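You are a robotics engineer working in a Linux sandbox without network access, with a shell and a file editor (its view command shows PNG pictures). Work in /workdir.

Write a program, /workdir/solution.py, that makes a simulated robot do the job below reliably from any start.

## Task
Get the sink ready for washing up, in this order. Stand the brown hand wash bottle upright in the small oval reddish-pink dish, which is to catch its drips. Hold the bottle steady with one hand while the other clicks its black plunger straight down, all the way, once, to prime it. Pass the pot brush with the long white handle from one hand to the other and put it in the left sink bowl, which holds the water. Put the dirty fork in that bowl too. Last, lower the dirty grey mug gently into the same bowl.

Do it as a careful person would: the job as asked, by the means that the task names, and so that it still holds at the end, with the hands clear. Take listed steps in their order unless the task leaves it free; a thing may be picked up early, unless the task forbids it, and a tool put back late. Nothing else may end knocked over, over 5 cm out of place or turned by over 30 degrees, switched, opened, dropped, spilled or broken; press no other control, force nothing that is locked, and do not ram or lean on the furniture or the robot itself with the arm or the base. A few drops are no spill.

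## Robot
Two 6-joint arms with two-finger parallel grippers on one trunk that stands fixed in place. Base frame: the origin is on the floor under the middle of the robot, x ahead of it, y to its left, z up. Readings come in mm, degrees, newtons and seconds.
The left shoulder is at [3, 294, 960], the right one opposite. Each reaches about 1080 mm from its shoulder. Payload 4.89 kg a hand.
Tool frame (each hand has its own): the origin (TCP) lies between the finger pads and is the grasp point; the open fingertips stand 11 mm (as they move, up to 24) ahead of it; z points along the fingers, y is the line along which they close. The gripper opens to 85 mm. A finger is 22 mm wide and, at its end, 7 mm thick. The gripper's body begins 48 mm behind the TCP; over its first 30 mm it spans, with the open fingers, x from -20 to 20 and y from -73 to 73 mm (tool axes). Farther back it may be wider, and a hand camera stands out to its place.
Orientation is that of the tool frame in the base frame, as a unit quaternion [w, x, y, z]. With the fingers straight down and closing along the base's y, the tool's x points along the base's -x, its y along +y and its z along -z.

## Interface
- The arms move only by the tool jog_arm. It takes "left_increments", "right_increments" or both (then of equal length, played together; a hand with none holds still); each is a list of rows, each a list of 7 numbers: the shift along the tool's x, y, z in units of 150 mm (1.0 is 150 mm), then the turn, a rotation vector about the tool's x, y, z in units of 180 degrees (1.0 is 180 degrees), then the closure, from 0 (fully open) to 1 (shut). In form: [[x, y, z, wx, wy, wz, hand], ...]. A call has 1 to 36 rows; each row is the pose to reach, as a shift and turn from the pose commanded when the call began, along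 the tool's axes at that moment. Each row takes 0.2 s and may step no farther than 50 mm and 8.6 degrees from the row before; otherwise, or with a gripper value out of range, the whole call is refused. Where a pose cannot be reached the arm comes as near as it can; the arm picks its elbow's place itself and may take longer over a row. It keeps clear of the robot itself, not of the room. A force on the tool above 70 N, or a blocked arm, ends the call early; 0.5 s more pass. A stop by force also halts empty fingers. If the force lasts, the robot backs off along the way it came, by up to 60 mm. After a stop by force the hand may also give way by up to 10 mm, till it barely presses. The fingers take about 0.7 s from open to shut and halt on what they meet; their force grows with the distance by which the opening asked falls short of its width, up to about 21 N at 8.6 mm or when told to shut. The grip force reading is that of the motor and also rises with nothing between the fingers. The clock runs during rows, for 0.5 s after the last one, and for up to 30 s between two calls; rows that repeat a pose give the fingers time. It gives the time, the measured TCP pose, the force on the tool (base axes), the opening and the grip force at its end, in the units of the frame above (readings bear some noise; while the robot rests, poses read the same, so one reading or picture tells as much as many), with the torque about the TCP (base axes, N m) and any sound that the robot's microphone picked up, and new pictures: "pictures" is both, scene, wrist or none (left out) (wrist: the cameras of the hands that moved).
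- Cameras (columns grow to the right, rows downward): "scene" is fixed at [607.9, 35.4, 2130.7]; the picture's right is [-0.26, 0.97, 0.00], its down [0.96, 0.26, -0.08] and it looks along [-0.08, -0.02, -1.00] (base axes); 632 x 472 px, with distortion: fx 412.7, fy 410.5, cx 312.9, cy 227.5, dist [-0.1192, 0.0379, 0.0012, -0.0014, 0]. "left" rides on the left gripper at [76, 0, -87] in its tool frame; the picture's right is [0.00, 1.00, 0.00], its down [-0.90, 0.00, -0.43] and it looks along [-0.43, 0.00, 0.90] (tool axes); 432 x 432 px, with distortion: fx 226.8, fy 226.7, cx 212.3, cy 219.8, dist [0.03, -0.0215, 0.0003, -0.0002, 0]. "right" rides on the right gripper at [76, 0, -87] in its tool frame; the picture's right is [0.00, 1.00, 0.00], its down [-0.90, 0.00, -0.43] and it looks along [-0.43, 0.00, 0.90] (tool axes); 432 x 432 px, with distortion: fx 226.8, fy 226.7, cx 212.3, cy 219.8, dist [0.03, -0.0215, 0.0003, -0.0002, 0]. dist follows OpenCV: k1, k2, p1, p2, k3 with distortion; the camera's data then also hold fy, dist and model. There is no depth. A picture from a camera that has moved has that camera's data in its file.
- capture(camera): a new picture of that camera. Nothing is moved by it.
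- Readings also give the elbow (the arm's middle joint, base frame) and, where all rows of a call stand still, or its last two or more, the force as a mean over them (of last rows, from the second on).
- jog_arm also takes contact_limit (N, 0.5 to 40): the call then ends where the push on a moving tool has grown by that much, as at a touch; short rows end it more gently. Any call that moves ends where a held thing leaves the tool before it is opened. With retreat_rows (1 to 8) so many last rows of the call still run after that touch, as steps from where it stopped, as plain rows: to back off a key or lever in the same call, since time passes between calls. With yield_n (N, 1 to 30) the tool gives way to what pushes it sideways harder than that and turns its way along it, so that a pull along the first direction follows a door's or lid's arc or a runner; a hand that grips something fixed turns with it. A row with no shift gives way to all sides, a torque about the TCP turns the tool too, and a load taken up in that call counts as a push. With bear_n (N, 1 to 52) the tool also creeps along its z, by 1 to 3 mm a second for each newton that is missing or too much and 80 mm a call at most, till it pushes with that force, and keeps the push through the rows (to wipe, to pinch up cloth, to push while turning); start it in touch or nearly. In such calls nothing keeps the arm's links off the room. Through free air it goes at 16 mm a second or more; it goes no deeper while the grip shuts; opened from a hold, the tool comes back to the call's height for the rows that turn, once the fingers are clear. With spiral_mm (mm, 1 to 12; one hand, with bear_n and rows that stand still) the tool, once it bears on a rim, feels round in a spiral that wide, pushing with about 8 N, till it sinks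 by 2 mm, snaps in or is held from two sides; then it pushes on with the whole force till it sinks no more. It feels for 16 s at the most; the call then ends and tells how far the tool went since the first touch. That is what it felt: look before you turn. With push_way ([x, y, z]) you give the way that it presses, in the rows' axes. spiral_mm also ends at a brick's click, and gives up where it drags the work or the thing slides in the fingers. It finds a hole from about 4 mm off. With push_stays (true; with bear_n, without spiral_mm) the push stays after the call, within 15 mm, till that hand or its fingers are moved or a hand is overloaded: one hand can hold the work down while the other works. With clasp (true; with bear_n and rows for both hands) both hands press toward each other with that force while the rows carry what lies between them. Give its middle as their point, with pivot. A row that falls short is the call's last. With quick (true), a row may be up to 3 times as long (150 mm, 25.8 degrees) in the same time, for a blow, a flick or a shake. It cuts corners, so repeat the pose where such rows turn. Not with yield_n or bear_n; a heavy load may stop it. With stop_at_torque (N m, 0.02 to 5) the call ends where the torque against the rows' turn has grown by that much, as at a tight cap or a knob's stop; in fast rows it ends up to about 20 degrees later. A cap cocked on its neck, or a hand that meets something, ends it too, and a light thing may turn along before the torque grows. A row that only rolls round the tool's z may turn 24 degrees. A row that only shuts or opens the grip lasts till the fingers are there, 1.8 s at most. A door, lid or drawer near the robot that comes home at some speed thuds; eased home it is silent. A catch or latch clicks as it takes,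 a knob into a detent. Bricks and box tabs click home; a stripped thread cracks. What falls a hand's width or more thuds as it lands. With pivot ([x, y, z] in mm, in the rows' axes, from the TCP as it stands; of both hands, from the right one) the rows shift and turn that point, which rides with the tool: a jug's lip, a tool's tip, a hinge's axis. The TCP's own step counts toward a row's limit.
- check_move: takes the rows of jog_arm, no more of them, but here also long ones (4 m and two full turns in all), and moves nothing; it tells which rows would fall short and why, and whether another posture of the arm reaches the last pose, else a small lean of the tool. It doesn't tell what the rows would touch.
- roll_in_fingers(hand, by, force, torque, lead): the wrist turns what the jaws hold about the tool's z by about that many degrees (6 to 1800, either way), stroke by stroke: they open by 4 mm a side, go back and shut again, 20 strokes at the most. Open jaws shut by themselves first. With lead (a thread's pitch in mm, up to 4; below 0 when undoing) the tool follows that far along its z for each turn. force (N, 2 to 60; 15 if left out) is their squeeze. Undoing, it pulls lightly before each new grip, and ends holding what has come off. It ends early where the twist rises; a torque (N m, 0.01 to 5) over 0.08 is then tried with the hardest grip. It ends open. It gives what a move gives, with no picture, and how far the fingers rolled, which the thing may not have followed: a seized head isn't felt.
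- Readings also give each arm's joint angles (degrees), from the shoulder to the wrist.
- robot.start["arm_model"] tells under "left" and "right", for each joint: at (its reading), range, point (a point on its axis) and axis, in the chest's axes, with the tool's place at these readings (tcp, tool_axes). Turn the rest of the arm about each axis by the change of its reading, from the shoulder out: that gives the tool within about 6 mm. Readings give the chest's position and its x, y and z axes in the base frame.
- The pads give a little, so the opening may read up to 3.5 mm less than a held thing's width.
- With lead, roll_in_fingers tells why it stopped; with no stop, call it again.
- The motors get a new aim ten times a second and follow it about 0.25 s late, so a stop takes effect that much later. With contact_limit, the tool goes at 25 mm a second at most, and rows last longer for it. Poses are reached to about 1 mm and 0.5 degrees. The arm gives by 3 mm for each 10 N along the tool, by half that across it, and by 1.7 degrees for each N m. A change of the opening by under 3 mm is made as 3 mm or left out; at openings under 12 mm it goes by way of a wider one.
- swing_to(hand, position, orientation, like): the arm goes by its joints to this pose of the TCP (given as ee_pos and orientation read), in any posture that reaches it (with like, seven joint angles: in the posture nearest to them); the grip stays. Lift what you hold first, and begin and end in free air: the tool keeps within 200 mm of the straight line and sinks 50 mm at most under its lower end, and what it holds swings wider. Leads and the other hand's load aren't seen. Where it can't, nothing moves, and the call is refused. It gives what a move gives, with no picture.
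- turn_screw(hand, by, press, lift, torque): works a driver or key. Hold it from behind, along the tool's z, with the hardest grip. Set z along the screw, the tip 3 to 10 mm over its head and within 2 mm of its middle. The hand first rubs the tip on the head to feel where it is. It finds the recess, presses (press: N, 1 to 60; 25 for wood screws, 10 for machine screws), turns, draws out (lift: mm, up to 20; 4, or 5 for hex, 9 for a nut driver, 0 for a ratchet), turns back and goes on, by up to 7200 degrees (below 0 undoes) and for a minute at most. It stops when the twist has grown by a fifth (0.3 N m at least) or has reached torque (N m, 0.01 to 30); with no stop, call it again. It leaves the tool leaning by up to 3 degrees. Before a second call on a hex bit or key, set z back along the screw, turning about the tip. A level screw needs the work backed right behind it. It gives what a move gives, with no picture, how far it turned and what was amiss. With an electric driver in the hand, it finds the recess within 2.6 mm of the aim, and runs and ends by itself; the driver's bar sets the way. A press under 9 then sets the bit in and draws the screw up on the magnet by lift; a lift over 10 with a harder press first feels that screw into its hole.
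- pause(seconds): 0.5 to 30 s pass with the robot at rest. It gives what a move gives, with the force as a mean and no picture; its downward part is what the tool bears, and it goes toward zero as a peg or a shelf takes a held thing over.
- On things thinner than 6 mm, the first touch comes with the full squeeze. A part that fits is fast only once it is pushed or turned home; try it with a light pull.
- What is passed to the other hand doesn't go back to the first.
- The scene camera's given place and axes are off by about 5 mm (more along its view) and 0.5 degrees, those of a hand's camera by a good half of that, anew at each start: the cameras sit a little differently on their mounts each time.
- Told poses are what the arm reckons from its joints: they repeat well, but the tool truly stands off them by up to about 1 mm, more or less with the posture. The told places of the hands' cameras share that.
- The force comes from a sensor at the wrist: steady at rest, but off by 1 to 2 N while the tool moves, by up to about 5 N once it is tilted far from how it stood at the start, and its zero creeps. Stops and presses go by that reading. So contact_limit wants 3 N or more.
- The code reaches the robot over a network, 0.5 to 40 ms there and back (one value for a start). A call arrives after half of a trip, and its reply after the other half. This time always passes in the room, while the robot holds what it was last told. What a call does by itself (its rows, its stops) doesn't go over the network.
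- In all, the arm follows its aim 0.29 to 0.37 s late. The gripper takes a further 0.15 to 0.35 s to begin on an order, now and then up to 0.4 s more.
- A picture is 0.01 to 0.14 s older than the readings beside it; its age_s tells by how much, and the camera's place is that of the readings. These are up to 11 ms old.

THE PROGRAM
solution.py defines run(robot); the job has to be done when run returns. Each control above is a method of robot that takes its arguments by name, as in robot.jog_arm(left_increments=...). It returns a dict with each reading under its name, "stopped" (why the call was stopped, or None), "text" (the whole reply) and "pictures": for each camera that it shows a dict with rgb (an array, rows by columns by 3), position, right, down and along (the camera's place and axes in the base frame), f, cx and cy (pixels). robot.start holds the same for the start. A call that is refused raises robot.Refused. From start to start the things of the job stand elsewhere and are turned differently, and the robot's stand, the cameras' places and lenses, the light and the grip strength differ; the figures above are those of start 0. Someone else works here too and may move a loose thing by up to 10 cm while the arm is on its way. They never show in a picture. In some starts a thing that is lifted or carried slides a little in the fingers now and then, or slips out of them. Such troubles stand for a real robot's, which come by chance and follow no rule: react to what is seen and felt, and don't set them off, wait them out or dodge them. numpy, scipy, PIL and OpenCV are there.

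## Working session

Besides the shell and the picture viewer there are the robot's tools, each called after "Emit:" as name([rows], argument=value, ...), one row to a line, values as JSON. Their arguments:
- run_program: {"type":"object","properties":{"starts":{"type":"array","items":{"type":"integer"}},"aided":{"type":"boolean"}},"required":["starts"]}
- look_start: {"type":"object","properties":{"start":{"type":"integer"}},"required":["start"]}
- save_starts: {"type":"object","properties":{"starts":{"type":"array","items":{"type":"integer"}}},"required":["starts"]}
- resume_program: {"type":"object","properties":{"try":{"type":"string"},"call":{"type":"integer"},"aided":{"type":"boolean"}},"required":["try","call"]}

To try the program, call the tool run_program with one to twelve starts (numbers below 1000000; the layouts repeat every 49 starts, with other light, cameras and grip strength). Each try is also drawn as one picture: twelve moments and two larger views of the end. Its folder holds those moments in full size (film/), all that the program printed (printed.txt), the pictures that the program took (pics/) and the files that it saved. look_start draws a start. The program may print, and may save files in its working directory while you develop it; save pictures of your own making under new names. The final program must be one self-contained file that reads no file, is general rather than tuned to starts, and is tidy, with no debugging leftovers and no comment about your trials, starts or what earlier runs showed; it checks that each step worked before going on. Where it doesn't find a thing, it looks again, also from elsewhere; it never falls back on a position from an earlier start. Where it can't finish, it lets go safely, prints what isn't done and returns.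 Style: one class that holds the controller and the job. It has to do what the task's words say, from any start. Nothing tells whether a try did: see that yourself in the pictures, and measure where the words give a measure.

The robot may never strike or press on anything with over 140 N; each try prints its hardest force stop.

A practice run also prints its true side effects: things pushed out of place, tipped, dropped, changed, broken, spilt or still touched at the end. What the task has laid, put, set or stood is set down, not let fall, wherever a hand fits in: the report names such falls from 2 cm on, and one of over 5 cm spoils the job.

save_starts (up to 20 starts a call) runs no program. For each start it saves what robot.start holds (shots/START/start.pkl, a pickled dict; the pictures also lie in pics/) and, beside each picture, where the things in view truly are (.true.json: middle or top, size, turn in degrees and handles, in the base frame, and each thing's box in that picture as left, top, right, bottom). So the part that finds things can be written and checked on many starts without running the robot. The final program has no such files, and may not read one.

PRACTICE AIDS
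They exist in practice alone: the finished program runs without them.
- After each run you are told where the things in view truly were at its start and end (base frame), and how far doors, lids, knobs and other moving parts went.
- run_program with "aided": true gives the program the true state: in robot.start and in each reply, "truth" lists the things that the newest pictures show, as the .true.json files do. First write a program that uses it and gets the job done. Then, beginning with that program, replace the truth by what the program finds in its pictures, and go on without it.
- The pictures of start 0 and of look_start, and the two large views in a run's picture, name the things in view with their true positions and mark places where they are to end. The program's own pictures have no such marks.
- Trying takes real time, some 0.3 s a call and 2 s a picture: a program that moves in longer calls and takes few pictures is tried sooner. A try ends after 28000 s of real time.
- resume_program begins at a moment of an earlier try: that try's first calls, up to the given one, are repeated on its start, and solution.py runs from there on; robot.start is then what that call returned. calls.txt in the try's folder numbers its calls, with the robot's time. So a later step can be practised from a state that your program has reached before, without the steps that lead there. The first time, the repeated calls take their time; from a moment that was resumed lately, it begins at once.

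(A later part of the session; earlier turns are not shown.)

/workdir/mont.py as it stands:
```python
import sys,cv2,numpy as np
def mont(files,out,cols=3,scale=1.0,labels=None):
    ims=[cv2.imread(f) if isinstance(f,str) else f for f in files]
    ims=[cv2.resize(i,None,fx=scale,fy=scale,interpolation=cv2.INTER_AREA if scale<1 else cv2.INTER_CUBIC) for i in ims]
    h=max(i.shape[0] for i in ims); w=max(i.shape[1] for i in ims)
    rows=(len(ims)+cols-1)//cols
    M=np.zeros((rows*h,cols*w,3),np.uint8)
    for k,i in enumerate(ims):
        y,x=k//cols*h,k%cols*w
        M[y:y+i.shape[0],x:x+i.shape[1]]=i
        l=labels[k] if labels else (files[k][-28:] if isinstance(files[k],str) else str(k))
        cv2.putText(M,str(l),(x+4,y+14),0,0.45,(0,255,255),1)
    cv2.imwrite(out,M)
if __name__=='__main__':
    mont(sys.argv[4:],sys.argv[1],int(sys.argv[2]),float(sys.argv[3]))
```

Emit:
run_program(starts=[295,304,310,340,211,213,214,215,216,217,218,219])

```text
start 295: the program ran to its end; ended at 415 s after 147 calls; force stops 0; side effects: none; picture: runs/086_start295/film.png
truly, at the start (base frame, mm): hand wash bottle middle [1022.0, 382.0, 1007.0], turned 124.0 degrees; trinket dish middle [478.0, 496.0, 919.0], turned 108.0 degrees; black hand wash pump middle [1024.0, 383.0, 1122.0], slid to -0.0 (shut 0.0, open 12.0); pot brush middle [739.0, -272.0, 770.0], turned 12.0 degrees; left sink bowl top [738.0, 205.0, 751.0], turned -90.0 degrees; dirty fork middle [472.0, -209.0, 921.0], turned -91.0 degrees; dirty mug middle [526.0, 955.0, 957.0], turned 27.0 degrees
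truly, at the end (base frame, mm): hand wash bottle middle [474.0, 498.0, 1007.0], turned 140.0 degrees; trinket dish middle [478.0, 496.0, 919.0], turned 108.0 degrees; black hand wash pump middle [476.0, 500.0, 1122.0], slid to -0.0 (shut 0.0, open 12.0); pot brush middle [774.0, 220.0, 804.0], turned 121.0 degrees; left sink bowl top [738.0, 205.0, 751.0], turned -90.0 degrees; dirty mug middle [684.0, 114.0, 798.0], turned -16.0 degrees; big plastic cup middle [476.0, -628.0, 1052.0], turned -45.0 degrees; big plastic cup middle [476.0, -628.0, 1032.0], turned -113.0 degrees; big plastic cup middle [476.0, -628.0, 1012.0], turned -90.0 degrees; cleaning vinegar jug middle [622.0, -641.0, 1067.0], turned -89.0 degrees
truly, parts that move: black hand wash pump slides from 0 (shut) to 12 (open) mm: -0 at the start, -0 to 12 on the way, -0 at the end; utensil drawer slides from 0 (shut) to 400 (open) mm: 0 at the start, 0 to 0 on the way, 0 at the end; grey hand soap pump slides from 0 (shut) to 12 (open) mm: -0 at the start, -0 to -0 on the way, -0 at the end; pull-down spray head slides from 0 (shut) to 60 (open) mm: -0 at the start, -0 to -0 on the way, -0 at the end; tap spout turns from 0 (shut) to -75 (open) degrees: 0 at the start, 0 to 0 on the way, 0 at the end; soap dispenser pump slides from 0 (shut) to 14 (open) mm: -0 at the start, -0 to -0 on the way, -0 at the end; tap lever turns from 0 (shut) to 40 (open) degrees: 0 at the start, 0 to 0 on the way, 0 at the end; tap heat collar turns from 0 (shut) to 60 (open) degrees: 0 at the start, 0 to 0 on the way, 0 at the end
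Done: stand the bottle in the dish
Done: prime the pump
Done: pass the brush into the left bowl
Done: put the fork into the left bowl
Done: lower the mug into the left bowl
Done: see that the bottle still stands in the dish

start 304: the program ran to its end; ended at 464 s after 165 calls; force stops 0; side effects: none; picture: runs/086_start304/film.png
truly, at the start (base frame, mm): hand wash bottle middle [1018.0, -398.0, 1007.0], turned 11.0 degrees; trinket dish middle [519.0, -195.0, 919.0], turned -88.0 degrees; black hand wash pump middle [1018.0, -400.0, 1122.0], slid to -0.0 (shut 0.0, open 12.0); pot brush middle [739.0, -1072.0, 770.0], turned 12.0 degrees; left sink bowl top [738.0, -595.0, 751.0], turned -90.0 degrees; dirty fork middle [478.0, -791.0, 921.0], turned -91.0 degrees; dirty mug middle [479.0, 69.0, 957.0], turned 59.0 degrees
truly, at the end (base frame, mm): hand wash bottle middle [521.0, -192.0, 1007.0], turned 95.0 degrees; trinket dish middle [519.0, -195.0, 919.0], turned -88.0 degrees; black hand wash pump middle [524.0, -192.0, 1122.0], slid to -0.0 (shut 0.0, open 12.0); pot brush middle [732.0, -573.0, 804.0], turned 49.0 degrees; left sink bowl top [738.0, -595.0, 751.0], turned -90.0 degrees; dirty mug middle [813.0, -674.0, 798.0], turned 61.0 degrees
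truly, parts that move: black hand wash pump slides from 0 (shut) to 12 (open) mm: -0 at the start, -0 to 12 on the way, -0 at the end; utensil drawer slides from 0 (shut) to 400 (open) mm: 0 at the start, 0 to 0 on the way, 0 at the end; grey hand soap pump slides from 0 (shut) to 12 (open) mm: -0 at the start, -0 to -0 on the way, -0 at the end; tap spout turns from 0 (shut) to -75 (open) degrees: 0 at the start, 0 to 0 on the way, 0 at the end; pull-down spray head slides from 0 (shut) to 60 (open) mm: -0 at the start, -0 to -0 on the way, -0 at the end; soap dispenser pump slides from 0 (shut) to 14 (open) mm: -0 at the start, -0 to -0 on the way, -0 at the end; tap lever turns from 0 (shut) to 40 (open) degrees: 0 at the start, 0 to 0 on the way, 0 at the end; tap heat collar turns from 0 (shut) to 60 (open) degrees: 0 at the start, 0 to 0 on the way, 0 at the end
Done: stand the bottle in the dish
Done: prime the pump
Done: pass the brush into the left bowl
Done: put the fork into the left bowl
Done: lower the mug into the left bowl
Done: see that the bottle still stands in the dish

start 310: the program ran to its end; ended at 408 s after 151 calls; force stops 0; side effects: none; picture: runs/086_start310/film.png
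truly, at the start (base frame, mm): hand wash bottle middle [873.0, 54.0, 1007.0], turned -53.0 degrees; trinket dish middle [299.0, 242.0, 919.0], turned 7.0 degrees; black hand wash pump middle [871.0, 52.0, 1122.0], slid to -0.0 (shut 0.0, open 12.0); pot brush middle [589.0, -622.0, 770.0], turned 12.0 degrees; left sink bowl top [588.0, -145.0, 751.0], turned -90.0 degrees; dirty fork middle [286.0, -506.0, 921.0], turned -105.0 degrees; dirty mug middle [308.0, 380.0, 957.0], turned -54.0 degrees; pull-down spray head middle [630.0, -503.0, 1108.0], slid to -0.0 (shut 0.0, open 60.0); tap spout middle [746.0, -398.0, 1314.0], turned to 0.0 degrees (shut 0.0, open -75.0); cutlery holder middle [664.0, 155.0, 995.0], turned -90.0 degrees
truly, at the end (base frame, mm): hand wash bottle middle [301.0, 244.0, 1007.0], turned 2.0 degrees; trinket dish middle [299.0, 242.0, 919.0], turned 7.0 degrees; black hand wash pump middle [301.0, 241.0, 1122.0], slid to -0.0 (shut 0.0, open 12.0); pot brush middle [603.0, -95.0, 804.0], turned 49.0 degrees; left sink bowl top [588.0, -145.0, 751.0], turned -90.0 degrees; dirty mug middle [536.0, -228.0, 798.0], turned 28.0 degrees; pull-down spray head middle [630.0, -503.0, 1108.0], slid to -0.0 (shut 0.0, open 60.0); tap spout middle [746.0, -398.0, 1314.0], turned to 0.0 degrees (shut 0.0, open -75.0)
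truly, parts that move: black hand wash pump slides from 0 (shut) to 12 (open) mm: -0 at the start, -0 to 12 on the way, -0 at the end; pull-down spray head slides from 0 (shut) to 60 (open) mm: -0 at the start, -0 to -0 on the way, -0 at the end; tap spout turns from 0 (shut) to -75 (open) degrees: 0 at the start, 0 to 0 on the way, 0 at the end; utensil drawer slides from 0 (shut) to 400 (open) mm: 0 at the start, 0 to 0 on the way, 0 at the end; grey hand soap pump slides from 0 (shut) to 12 (open) mm: -0 at the start, -0 to -0 on the way, -0 at the end; soap dispenser pump slides from 0 (shut) to 14 (open) mm: -0 at the start, -0 to -0 on the way, -0 at the end; tap lever turns from 0 (shut) to 40 (open) degrees: 0 at the start, 0 to 0 on the way, 0 at the end; tap heat collar turns from 0 (shut) to 60 (open) degrees: 0 at the start, 0 to 0 on the way, 0 at the end
Done: stand the bottle in the dish
Done: prime the pump
Done: pass the brush into the left bowl
Done: put the fork into the left bowl
Done: lower the mug into the left bowl
Done: see that the bottle still stands in the dish

start 340: the program ran to its end; ended at 412 s after 150 calls; force stops 0; side effects: none; picture: runs/086_start340/film.png
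truly, at the start (base frame, mm): hand wash bottle middle [906.0, -154.0, 1007.0], turned -94.0 degrees; trinket dish middle [363.0, 164.0, 919.0], turned 8.0 degrees; black hand wash pump middle [903.0, -154.0, 1122.0], slid to -0.0 (shut 0.0, open 12.0); pot brush middle [639.0, -622.0, 770.0], turned 12.0 degrees; left sink bowl top [638.0, -145.0, 751.0], turned -90.0 degrees; dirty fork middle [326.0, -464.0, 921.0], turned -94.0 degrees; dirty mug middle [362.0, 526.0, 957.0], turned 141.0 degrees
truly, at the end (base frame, mm): hand wash bottle middle [363.0, 165.0, 1007.0], turned 0.0 degrees; trinket dish middle [363.0, 164.0, 919.0], turned 8.0 degrees; black hand wash pump middle [363.0, 163.0, 1122.0], slid to -0.0 (shut 0.0, open 12.0); pot brush middle [633.0, -66.0, 804.0], turned 4.0 degrees; left sink bowl top [638.0, -145.0, 751.0], turned -90.0 degrees; dirty mug middle [571.0, -170.0, 797.0], turned 86.0 degrees; vinegar jug cap middle [526.0, -969.0, 1219.0], turned -89.0 degrees; big plastic cup middle [376.0, -978.0, 1052.0], turned -45.0 degrees; pull-down spray head middle [680.0, -503.0, 1108.0], slid to -0.0 (shut 0.0, open 60.0); big plastic cup middle [376.0, -978.0, 1032.0], turned -113.0 degrees; big plastic cup middle [376.0, -978.0, 1012.0], turned -90.0 degrees; cleaning vinegar jug middle [522.0, -991.0, 1067.0], turned -89.0 degrees
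truly, parts that move: black hand wash pump slides from 0 (shut) to 12 (open) mm: -0 at the start, -0 to 12 on the way, -0 at the end; pull-down spray head slides from 0 (shut) to 60 (open) mm: -0 at the start, -0 to -0 on the way, -0 at the end; utensil drawer slides from 0 (shut) to 400 (open) mm: 0 at the start, 0 to 0 on the way, 0 at the end; grey hand soap pump slides from 0 (shut) to 12 (open) mm: -0 at the start, -0 to -0 on the way, -0 at the end; tap spout turns from 0 (shut) to -75 (open) degrees: 0 at the start, 0 to 0 on the way, 0 at the end; tap lever turns from 0 (shut) to 40 (open) degrees: 0 at the start, 0 to 0 on the way, 0 at the end; tap heat collar turns from 0 (shut) to 60 (open) degrees: 0 at the start, 0 to 0 on the way, 0 at the end; soap dispenser pump slides from 0 (shut) to 14 (open) mm: -0 at the start, -0 to -0 on the way, -0 at the end
Done: stand the bottle in the dish
Done: prime the pump
Done: pass the brush into the left bowl
Done: put the fork into the left bowl
Done: lower the mug into the left bowl
Done: see that the bottle still stands in the dish

start 211: the program ran to its end; ended at 404 s after 144 calls; force stops 0; side effects: none; picture: runs/086_start211/film.png
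truly, at the start (base frame, mm): hand wash bottle middle [845.0, 91.0, 1007.0], turned -92.0 degrees; trinket dish middle [332.0, 310.0, 919.0], turned -98.0 degrees; black hand wash pump middle [842.0, 91.0, 1122.0], slid to -0.0 (shut 0.0, open 12.0); pot brush middle [589.0, -572.0, 770.0], turned 12.0 degrees; left sink bowl top [588.0, -95.0, 751.0], turned -90.0 degrees; dirty fork middle [328.0, -383.0, 921.0], turned 91.0 degrees; dirty mug middle [452.0, 629.0, 957.0], turned -64.0 degrees; cutlery holder middle [664.0, 205.0, 995.0], turned -90.0 degrees; baking pan middle [772.0, 295.0, 1120.0], turned -90.0 degrees; dish rack middle [655.0, 326.0, 1012.0], turned -90.0 degrees; tap spout middle [746.0, -348.0, 1314.0], turned to 0.0 degrees (shut 0.0, open -75.0)
truly, at the end (base frame, mm): hand wash bottle middle [327.0, 313.0, 1007.0], turned -25.0 degrees; trinket dish middle [332.0, 310.0, 919.0], turned -99.0 degrees; black hand wash pump middle [326.0, 311.0, 1122.0], slid to -0.0 (shut 0.0, open 12.0); pot brush middle [604.0, -41.0, 804.0], turned 34.0 degrees; left sink bowl top [588.0, -95.0, 751.0], turned -90.0 degrees; dirty mug middle [509.0, -167.0, 798.0], turned 130.0 degrees; pull-down spray head middle [630.0, -453.0, 1108.0], slid to -0.0 (shut 0.0, open 60.0); tap spout middle [746.0, -348.0, 1314.0], turned to 0.0 degrees (shut 0.0, open -75.0)
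truly, parts that move: black hand wash pump slides from 0 (shut) to 12 (open) mm: -0 at the start, -0 to 12 on the way, -0 at the end; tap spout turns from 0 (shut) to -75 (open) degrees: 0 at the start, 0 to 0 on the way, 0 at the end; pull-down spray head slides from 0 (shut) to 60 (open) mm: -0 at the start, -0 to -0 on the way, -0 at the end; grey hand soap pump slides from 0 (shut) to 12 (open) mm: -0 at the start, -0 to -0 on the way, -0 at the end; utensil drawer slides from 0 (shut) to 400 (open) mm: 0 at the start, 0 to 0 on the way, 0 at the end; tap lever turns from 0 (shut) to 40 (open) degrees: 0 at the start, 0 to 0 on the way, 0 at the end; soap dispenser pump slides from 0 (shut) to 14 (open) mm: -0 at the start, -0 to -0 on the way, -0 at the end; tap heat collar turns from 0 (shut) to 60 (open) degrees: 0 at the start, 0 to 0 on the way, 0 at the end
Done: stand the bottle in the dish
Done: prime the pump
Done: pass the brush into the left bowl
Done: put the fork into the left bowl
Done: lower the mug into the left bowl
Done: see that the bottle still stands in the dish

start 213: the program ran to its end; ended at 429 s after 146 calls; force stops 0; side effects: none; picture: runs/086_start213/film.png
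truly, at the start (base frame, mm): hand wash bottle middle [936.0, 35.0, 1007.0], turned 135.0 degrees; trinket dish middle [396.0, 33.0, 919.0], turned -107.0 degrees; black hand wash pump middle [938.0, 37.0, 1122.0], slid to -0.0 (shut 0.0, open 12.0); pot brush middle [689.0, -622.0, 770.0], turned 12.0 degrees; left sink bowl top [688.0, -145.0, 751.0], turned -90.0 degrees; dirty fork middle [409.0, -262.0, 921.0], turned 87.0 degrees; dirty mug middle [427.0, 336.0, 957.0], turned 32.0 degrees
truly, at the end (base frame, mm): hand wash bottle middle [396.0, 34.0, 1007.0], turned -127.0 degrees; trinket dish middle [396.0, 33.0, 919.0], turned -107.0 degrees; black hand wash pump middle [394.0, 35.0, 1122.0], slid to -0.0 (shut 0.0, open 12.0); pot brush middle [714.0, -70.0, 804.0], turned 18.0 degrees; left sink bowl top [688.0, -145.0, 751.0], turned -90.0 degrees; dirty mug middle [634.0, -239.0, 798.0], turned -29.0 degrees; big plastic cup middle [426.0, -978.0, 1052.0], turned -45.0 degrees; big plastic cup middle [426.0, -978.0, 1032.0], turned -113.0 degrees; big plastic cup middle [426.0, -978.0, 1012.0], turned -90.0 degrees
truly, parts that move: black hand wash pump slides from 0 (shut) to 12 (open) mm: -0 at the start, -0 to 12 on the way, -0 at the end; utensil drawer slides from 0 (shut) to 400 (open) mm: 0 at the start, 0 to 0 on the way, 0 at the end; grey hand soap pump slides from 0 (shut) to 12 (open) mm: -0 at the start, -0 to -0 on the way, -0 at the end; pull-down spray head slides from 0 (shut) to 60 (open) mm: -0 at the start, -0 to -0 on the way, -0 at the end; tap spout turns from 0 (shut) to -75 (open) degrees: 0 at the start, 0 to 0 on the way, 0 at the end; tap lever turns from 0 (shut) to 40 (open) degrees: 0 at the start, 0 to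 0 on the way, 0 at the end; tap heat collar turns from 0 (shut) to 60 (open) degrees: 0 at the start, 0 to 0 on the way, 0 at the end; soap dispenser pump slides from 0 (shut) to 14 (open) mm: -0 at the start, -0 to -0 on the way, -0 at the end
Done: stand the bottle in the dish
Done: prime the pump
Done: pass the brush into the left bowl
Done: put the fork into the left bowl
Done: lower the mug into the left bowl
Done: see that the bottle still stands in the dish

start 214: the program ran to its end; ended at 397 s after 144 calls; force stops 0; side effects: none; picture: runs/086_start214/film.png
truly, at the start (base frame, mm): hand wash bottle middle [905.0, 56.0, 1007.0], turned 107.0 degrees; trinket dish middle [424.0, 227.0, 919.0], turned 28.0 degrees; black hand wash pump middle [907.0, 57.0, 1122.0], slid to -0.0 (shut 0.0, open 12.0); pot brush middle [689.0, -622.0, 770.0], turned 12.0 degrees; left sink bowl top [688.0, -145.0, 751.0], turned -90.0 degrees; dirty fork middle [398.0, -282.0, 921.0], turned -78.0 degrees; dirty mug middle [465.0, 468.0, 957.0], turned -77.0 degrees
truly, at the end (base frame, mm): hand wash bottle middle [427.0, 231.0, 1007.0], turned -172.0 degrees; trinket dish middle [424.0, 227.0, 919.0], turned 28.0 degrees; black hand wash pump middle [427.0, 233.0, 1122.0], slid to -0.0 (shut 0.0, open 12.0); pot brush middle [685.0, -92.0, 804.0], turned 34.0 degrees; left sink bowl top [688.0, -145.0, 751.0], turned -90.0 degrees; dirty mug middle [640.0, -224.0, 798.0], turned 18.0 degrees; vinegar jug cap middle [576.0, -969.0, 1219.0], turned -89.0 degrees; big plastic cup middle [426.0, -978.0, 1052.0], turned -45.0 degrees; big plastic cup middle [426.0, -978.0, 1032.0], turned -113.0 degrees; big plastic cup middle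 [426.0, -978.0, 1012.0], turned -90.0 degrees
truly, parts that move: black hand wash pump slides from 0 (shut) to 12 (open) mm: -0 at the start, -0 to 12 on the way, -0 at the end; utensil drawer slides from 0 (shut) to 400 (open) mm: 0 at the start, 0 to 0 on the way, 0 at the end; grey hand soap pump slides from 0 (shut) to 12 (open) mm: -0 at the start, -0 to -0 on the way, -0 at the end; pull-down spray head slides from 0 (shut) to 60 (open) mm: -0 at the start, -0 to -0 on the way, -0 at the end; tap spout turns from 0 (shut) to -75 (open) degrees: 0 at the start, 0 to 0 on the way, 0 at the end; tap lever turns from 0 (shut) to 40 (open) degrees: 0 at the start, 0 to 0 on the way, 0 at the end; tap heat collar turns from 0 (shut) to 60 (open) degrees: 0 at the start, 0 to 0 on the way, 0 at the end; soap dispenser pump slides from 0 (shut) to 14 (open) mm: -0 at the start, -0 to -0 on the way, -0 at the end
Done: stand the bottle in the dish
Done: prime the pump
Done: pass the brush into the left bowl
Done: put the fork into the left bowl
Done: lower the mug into the left bowl
Done: see that the bottle still stands in the dish

start 215: the program ran to its end; ended at 413 s after 145 calls; force stops 0; side effects: none; picture: runs/086_start215/film.png
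truly, at the start (base frame, mm): hand wash bottle middle [905.0, 134.0, 1007.0], turned 110.0 degrees; trinket dish middle [389.0, 411.0, 919.0], turned -47.0 degrees; black hand wash pump middle [907.0, 135.0, 1122.0], slid to -0.0 (shut 0.0, open 12.0); pot brush middle [639.0, -522.0, 770.0], turned 12.0 degrees; left sink bowl top [638.0, -45.0, 751.0], turned -90.0 degrees; dirty fork middle [338.0, -124.0, 921.0], turned -84.0 degrees; dirty mug middle [532.0, 611.0, 957.0], turned -2.0 degrees; cutlery holder middle [714.0, 255.0, 995.0], turned -90.0 degrees
truly, at the end (base frame, mm): hand wash bottle middle [390.0, 412.0, 1007.0], turned 176.0 degrees; trinket dish middle [389.0, 411.0, 919.0], turned -47.0 degrees; black hand wash pump middle [390.0, 414.0, 1122.0], slid to -0.0 (shut 0.0, open 12.0); pot brush middle [654.0, 25.0, 804.0], turned 34.0 degrees; left sink bowl top [638.0, -45.0, 751.0], turned -90.0 degrees; dirty mug middle [585.0, -140.0, 798.0], turned -31.0 degrees; vinegar jug cap middle [526.0, -869.0, 1219.0], turned -89.0 degrees; big plastic cup middle [376.0, -878.0, 1052.0], turned -45.0 degrees; big plastic cup middle [376.0, -878.0, 1032.0], turned -113.0 degrees; big plastic cup middle [376.0, -878.0, 1012.0], turned -90.0 degrees; cleaning vinegar jug middle [522.0, -891.0, 1067.0], turned -89.0 degrees
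truly, parts that move: black hand wash pump slides from 0 (shut) to 12 (open) mm: -0 at the start, -0 to 12 on the way, -0 at the end; utensil drawer slides from 0 (shut) to 400 (open) mm: 0 at the start, 0 to 0 on the way, 0 at the end; grey hand soap pump slides from 0 (shut) to 12 (open) mm: -0 at the start, -0 to -0 on the way, -0 at the end; pull-down spray head slides from 0 (shut) to 60 (open) mm: -0 at the start, -0 to -0 on the way, -0 at the end; tap spout turns from 0 (shut) to -75 (open) degrees: 0 at the start, 0 to 0 on the way, 0 at the end; soap dispenser pump slides from 0 (shut) to 14 (open) mm: -0 at the start, -0 to -0 on the way, -0 at the end; tap lever turns from 0 (shut) to 40 (open) degrees: 0 at the start, 0 to 0 on the way, 0 at the end; tap heat collar turns from 0 (shut) to 60 (open) degrees: 0 at the start, 0 to 0 on the way, 0 at the end
Done: stand the bottle in the dish
Done: prime the pump
Done: pass the brush into the left bowl
Done: put the fork into the left bowl
Done: lower the mug into the left bowl
Done: see that the bottle still stands in the dish

start 216: the program ran to its end; ended at 390 s after 145 calls; force stops 0; side effects: none; picture: runs/086_start216/film.png
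truly, at the start (base frame, mm): hand wash bottle middle [845.0, 99.0, 1007.0], turned -156.0 degrees; trinket dish middle [347.0, 310.0, 919.0], turned -55.0 degrees; black hand wash pump middle [844.0, 101.0, 1122.0], slid to -0.0 (shut 0.0, open 12.0); pot brush middle [589.0, -572.0, 770.0], turned 12.0 degrees; left sink bowl top [588.0, -95.0, 751.0], turned -90.0 degrees; dirty fork middle [307.0, -414.0, 921.0], turned -75.0 degrees; dirty mug middle [327.0, 493.0, 957.0], turned -150.0 degrees; cutlery holder middle [664.0, 205.0, 995.0], turned -90.0 degrees; tap spout middle [746.0, -348.0, 1314.0], turned to 0.0 degrees (shut 0.0, open -75.0)
truly, at the end (base frame, mm): hand wash bottle middle [354.0, 306.0, 1007.0], turned -90.0 degrees; trinket dish middle [347.0, 310.0, 919.0], turned -55.0 degrees; black hand wash pump middle [351.0, 306.0, 1122.0], slid to -0.0 (shut 0.0, open 12.0); pot brush middle [606.0, -47.0, 804.0], turned 49.0 degrees; left sink bowl top [588.0, -95.0, 751.0], turned -90.0 degrees; dirty mug middle [514.0, -170.0, 798.0], turned 119.0 degrees; pull-down spray head middle [630.0, -453.0, 1108.0], slid to -0.0 (shut 0.0, open 60.0); tap spout middle [746.0, -348.0, 1314.0], turned to 0.0 degrees (shut 0.0, open -75.0)
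truly, parts that move: black hand wash pump slides from 0 (shut) to 12 (open) mm: -0 at the start, -0 to 12 on the way, -0 at the end; tap spout turns from 0 (shut) to -75 (open) degrees: 0 at the start, 0 to 0 on the way, 0 at the end; pull-down spray head slides from 0 (shut) to 60 (open) mm: -0 at the start, -0 to -0 on the way, -0 at the end; utensil drawer slides from 0 (shut) to 400 (open) mm: 0 at the start, 0 to 0 on the way, 0 at the end; grey hand soap pump slides from 0 (shut) to 12 (open) mm: -0 at the start, -0 to -0 on the way, -0 at the end; soap dispenser pump slides from 0 (shut) to 14 (open) mm: -0 at the start, -0 to -0 on the way, -0 at the end; tap heat collar turns from 0 (shut) to 60 (open) degrees: 0 at the start, 0 to 0 on the way, 0 at the end; tap lever turns from 0 (shut) to 40 (open) degrees: 0 at the start, 0 to 0 on the way, 0 at the end
Done: stand the bottle in the dish
Done: prime the pump
Done: pass the brush into the left bowl
Done: put the fork into the left bowl
Done: lower the mug into the left bowl
Done: see that the bottle still stands in the dish

start 217: the program ran to its end; ended at 403 s after 146 calls; force stops 0; side effects: none; picture: runs/086_start217/film.png
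truly, at the start (base frame, mm): hand wash bottle middle [858.0, 133.0, 1007.0], turned 174.0 degrees; trinket dish middle [311.0, 365.0, 919.0], turned -176.0 degrees; black hand wash pump middle [858.0, 135.0, 1122.0], slid to -0.0 (shut 0.0, open 12.0); pot brush middle [589.0, -522.0, 770.0], turned 12.0 degrees; left sink bowl top [588.0, -45.0, 751.0], turned -90.0 degrees; dirty fork middle [284.0, -205.0, 921.0], turned -78.0 degrees; dirty mug middle [324.0, 640.0, 957.0], turned 146.0 degrees; cutlery holder middle [664.0, 255.0, 995.0], turned -90.0 degrees; baking pan middle [772.0, 345.0, 1120.0], turned -90.0 degrees; tap spout middle [746.0, -298.0, 1314.0], turned to 0.0 degrees (shut 0.0, open -75.0); dish rack middle [655.0, 376.0, 1012.0], turned -90.0 degrees
truly, at the end (base frame, mm): hand wash bottle middle [314.0, 362.0, 1007.0], turned -149.0 degrees; trinket dish middle [311.0, 365.0, 919.0], turned -176.0 degrees; black hand wash pump middle [313.0, 364.0, 1122.0], slid to -0.0 (shut 0.0, open 12.0); pot brush middle [584.0, -17.0, 804.0], turned 48.0 degrees; left sink bowl top [588.0, -45.0, 751.0], turned -90.0 degrees; dirty mug middle [662.0, -114.0, 798.0], turned 63.0 degrees; pull-down spray head middle [630.0, -403.0, 1108.0], slid to -0.0 (shut 0.0, open 60.0); vinegar jug cap middle [476.0, -869.0, 1219.0], turned -89.0 degrees
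truly, parts that move: black hand wash pump slides from 0 (shut) to 12 (open) mm: -0 at the start, -0 to 12 on the way, -0 at the end; tap spout turns from 0 (shut) to -75 (open) degrees: 0 at the start, 0 to 0 on the way, 0 at the end; pull-down spray head slides from 0 (shut) to 60 (open) mm: -0 at the start, -0 to -0 on the way, -0 at the end; grey hand soap pump slides from 0 (shut) to 12 (open) mm: -0 at the start, -0 to -0 on the way, -0 at the end; soap dispenser pump slides from 0 (shut) to 14 (open) mm: -0 at the start, -0 to -0 on the way, -0 at the end; tap lever turns from 0 (shut) to 40 (open) degrees: 0 at the start, 0 to 0 on the way, 0 at the end; tap heat collar turns from 0 (shut) to 60 (open) degrees: 0 at the start, 0 to 0 on the way, 0 at the end
Done: stand the bottle in the dish
Done: prime the pump
Done: pass the brush into the left bowl
Done: put the fork into the left bowl
Done: lower the mug into the left bowl
Done: see that the bottle still stands in the dish

start 218: the program ran to its end; ended at 440 s after 157 calls; force stops 0; side effects: none; picture: runs/086_start218/film.png
truly, at the start (base frame, mm): hand wash bottle middle [901.0, 83.0, 1007.0], turned 161.0 degrees; trinket dish middle [374.0, 193.0, 919.0], turned -58.0 degrees; black hand wash pump middle [902.0, 85.0, 1122.0], slid to -0.0 (shut 0.0, open 12.0); pot brush middle [639.0, -572.0, 770.0], turned 12.0 degrees; left sink bowl top [638.0, -95.0, 751.0], turned -90.0 degrees; dirty fork middle [345.0, -486.0, 921.0], turned -112.0 degrees; dirty mug middle [365.0, 597.0, 957.0], turned 10.0 degrees
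truly, at the end (base frame, mm): hand wash bottle middle [375.0, 196.0, 1007.0], turned -82.0 degrees; trinket dish middle [374.0, 193.0, 919.0], turned -58.0 degrees; black hand wash pump middle [372.0, 195.0, 1122.0], slid to -0.0 (shut 0.0, open 12.0); pot brush middle [651.0, -51.0, 804.0], turned 50.0 degrees; left sink bowl top [638.0, -95.0, 751.0], turned -90.0 degrees; dirty mug middle [588.0, -189.0, 798.0], turned -16.0 degrees; vinegar jug cap middle [526.0, -919.0, 1219.0], turned -89.0 degrees; big plastic cup middle [376.0, -928.0, 1052.0], turned -45.0 degrees; big plastic cup middle [376.0, -928.0, 1032.0], turned -113.0 degrees; big plastic cup middle [376.0, -928.0, 1012.0], turned -90.0 degrees; cleaning vinegar jug middle [522.0, -941.0, 1067.0], turned -89.0 degrees; pull-down spray head middle [680.0, -453.0, 1108.0], slid to -0.0 (shut 0.0, open 60.0)
truly, parts that move: black hand wash pump slides from 0 (shut) to 12 (open) mm: -0 at the start, -0 to 12 on the way, -0 at the end; pull-down spray head slides from 0 (shut) to 60 (open) mm: -0 at the start, -0 to -0 on the way, -0 at the end; utensil drawer slides from 0 (shut) to 400 (open) mm: 0 at the start, 0 to 0 on the way, 0 at the end; grey hand soap pump slides from 0 (shut) to 12 (open) mm: -0 at the start, -0 to -0 on the way, -0 at the end; tap spout turns from 0 (shut) to -75 (open) degrees: 0 at the start, 0 to 0 on the way, 0 at the end; tap lever turns from 0 (shut) to 40 (open) degrees: 0 at the start, 0 to 0 on the way, 0 at the end; tap heat collar turns from 0 (shut) to 60 (open) degrees: 0 at the start, 0 to 0 on the way, 0 at the end; soap dispenser pump slides from 0 (shut) to 14 (open) mm: -0 at the start, -0 to -0 on the way, -0 at the end
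Done: stand the bottle in the dish
Done: prime the pump
Done: pass the brush into the left bowl
Done: put the fork into the left bowl
Done: lower the mug into the left bowl
Done: see that the bottle still stands in the dish

start 219: the program ran to its end; ended at 382 s after 144 calls; force stops 0; side effects: none; picture: runs/086_start219/film.png
truly, at the start (base frame, mm): hand wash bottle middle [861.0, 17.0, 1007.0], turned -99.0 degrees; trinket dish middle [340.0, 218.0, 919.0], turned 96.0 degrees; black hand wash pump middle [859.0, 17.0, 1122.0], slid to -0.0 (shut 0.0, open 12.0); pot brush middle [589.0, -622.0, 770.0], turned 12.0 degrees; left sink bowl top [588.0, -145.0, 751.0], turned -90.0 degrees; dirty fork middle [301.0, -474.0, 921.0], turned 84.0 degrees; dirty mug middle [317.0, 524.0, 957.0], turned 138.0 degrees
truly, at the end (base frame, mm): hand wash bottle middle [338.0, 220.0, 1007.0], turned -32.0 degrees; trinket dish middle [340.0, 218.0, 919.0], turned 97.0 degrees; black hand wash pump middle [337.0, 218.0, 1122.0], slid to -0.0 (shut 0.0, open 12.0); pot brush middle [585.0, -91.0, 804.0], turned 34.0 degrees; left sink bowl top [588.0, -145.0, 751.0], turned -90.0 degrees; dirty mug middle [538.0, -228.0, 798.0], turned 13.0 degrees; pull-down spray head middle [630.0, -503.0, 1108.0], slid to -0.0 (shut 0.0, open 60.0); tap spout middle [746.0, -398.0, 1314.0], turned to 0.0 degrees (shut 0.0, open -75.0)
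truly, parts that move: black hand wash pump slides from 0 (shut) to 12 (open) mm: -0 at the start, -0 to 12 on the way, -0 at the end; pull-down spray head slides from 0 (shut) to 60 (open) mm: -0 at the start, -0 to -0 on the way, -0 at the end; tap spout turns from 0 (shut) to -75 (open) degrees: 0 at the start, 0 to 0 on the way, 0 at the end; utensil drawer slides from 0 (shut) to 400 (open) mm: 0 at the start, 0 to 0 on the way, 0 at the end; grey hand soap pump slides from 0 (shut) to 12 (open) mm: -0 at the start, -0 to -0 on the way, -0 at the end; soap dispenser pump slides from 0 (shut) to 14 (open) mm: -0 at the start, -0 to -0 on the way, -0 at the end; tap lever turns from 0 (shut) to 40 (open) degrees: 0 at the start, 0 to 0 on the way, 0 at the end; tap heat collar turns from 0 (shut) to 60 (open) degrees: 0 at the start, 0 to 0 on the way, 0 at the end
Done: stand the bottle in the dish
Done: prime the pump
Done: pass the brush into the left bowl
Done: put the fork into the left bowl
Done: lower the mug into the left bowl
Done: see that the bottle still stands in the dish
```

```bash
cd /workdir && cat endv.py && python3 endv.py 086
```

```text
# last close view of the left bowl in each try: python3 endv.py run
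import sys,glob,json,cv2,numpy as np,re
from mont import mont
ims=[];L=[]
for d in sorted(glob.glob(f'runs/{sys.argv[1]}_start*'),key=lambda s:int(s.split('start')[1])):
    fs=sorted(glob.glob(d+'/pics/*.png'),key=lambda s:int(re.findall(r'(\d+)_\w+\.png',s)[0]))
    pick=None
    for f in fs[::-1]:
        j=json.load(open(f[:-4]+'.json'))
        a=j.get('along') or j.get('camera',{}).get('along')
        if a[2]<-0.8: pick=f;break
    im=cv2.imread(pick); im=im[20:340,50:370]; ims.append(cv2.resize(im,(440,440),interpolation=cv2.INTER_CUBIC)); L.append(d.split('start')[1]+' '+pick.split('/')[-1])
mont(ims,'v/end.png',4,1,L)
```

View /workdir/v/end.png

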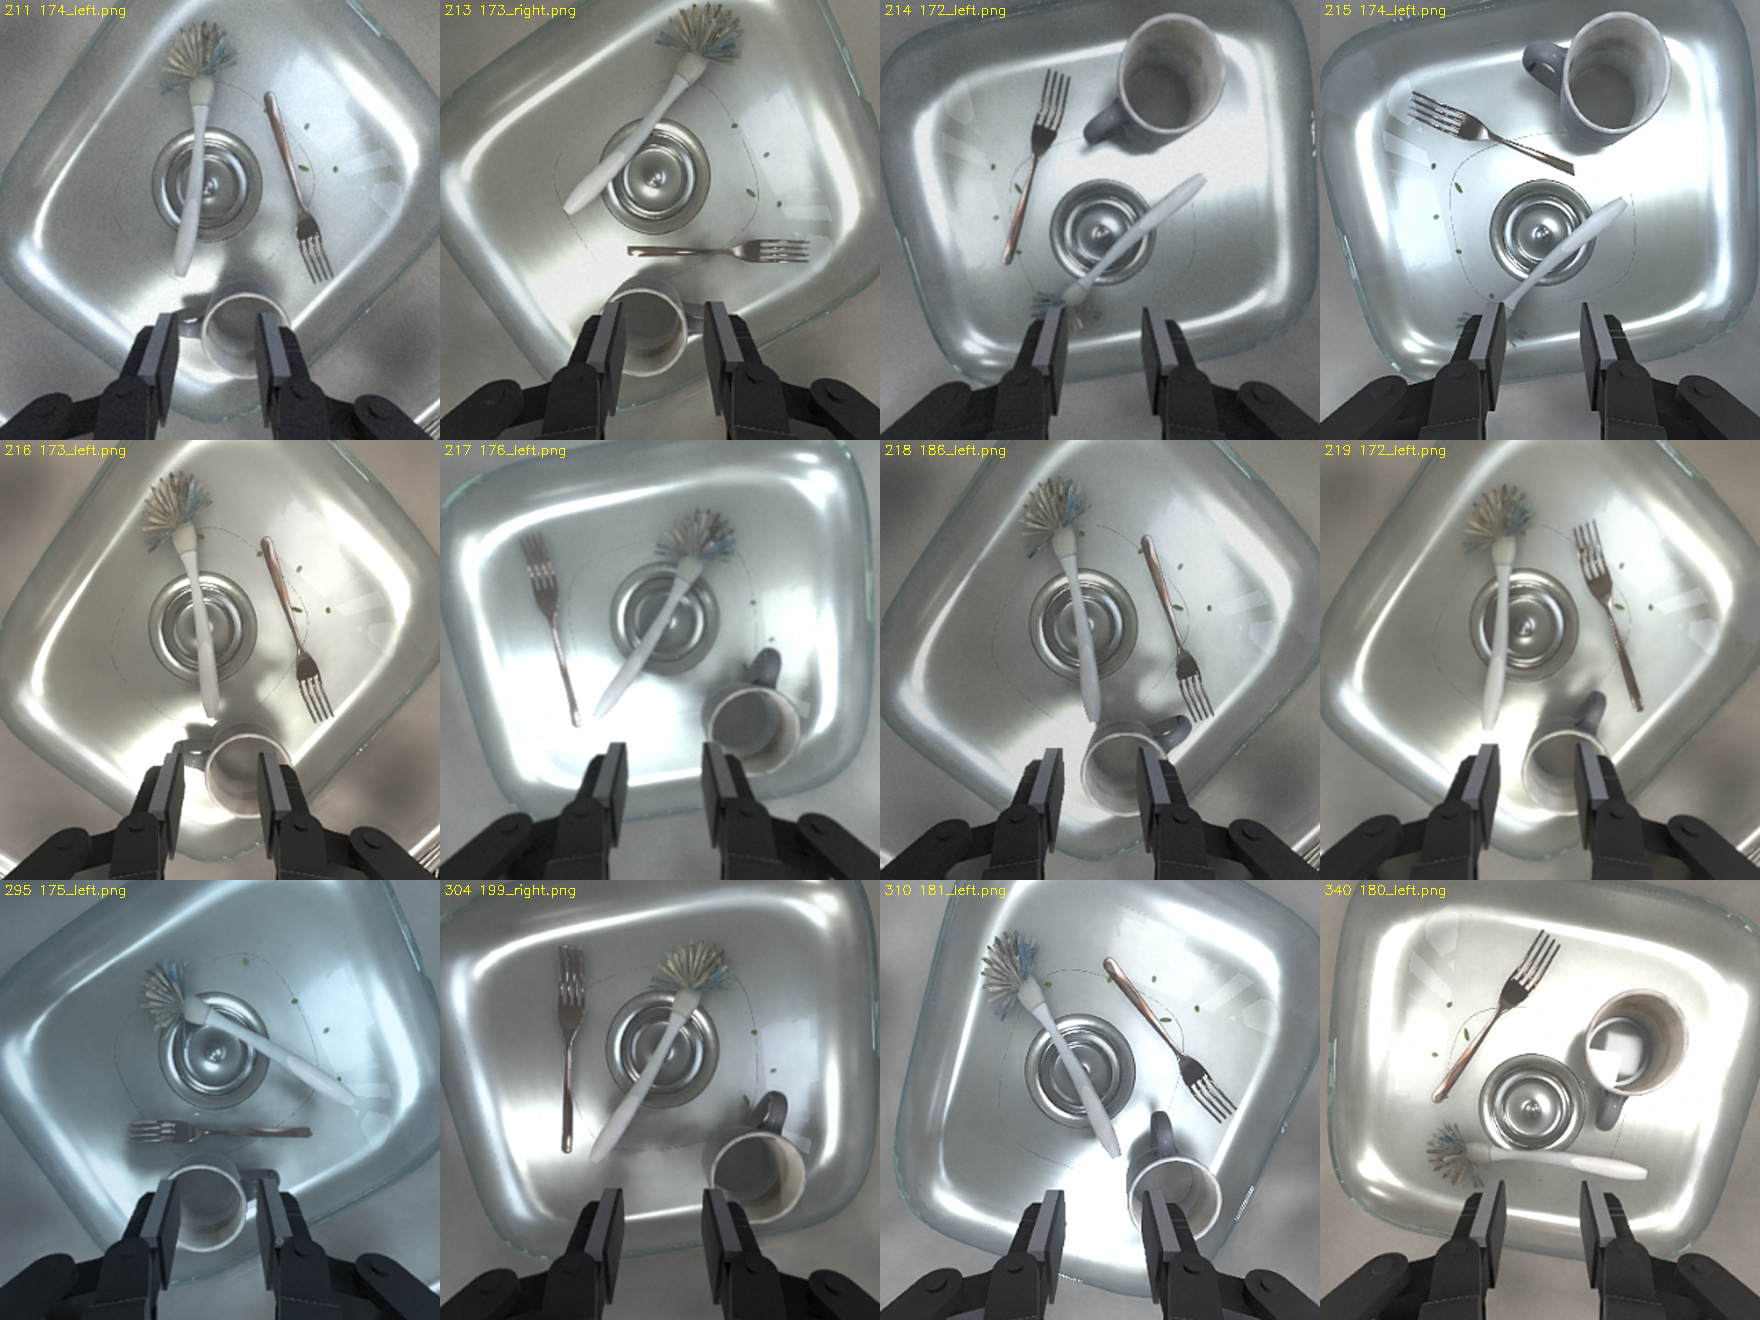

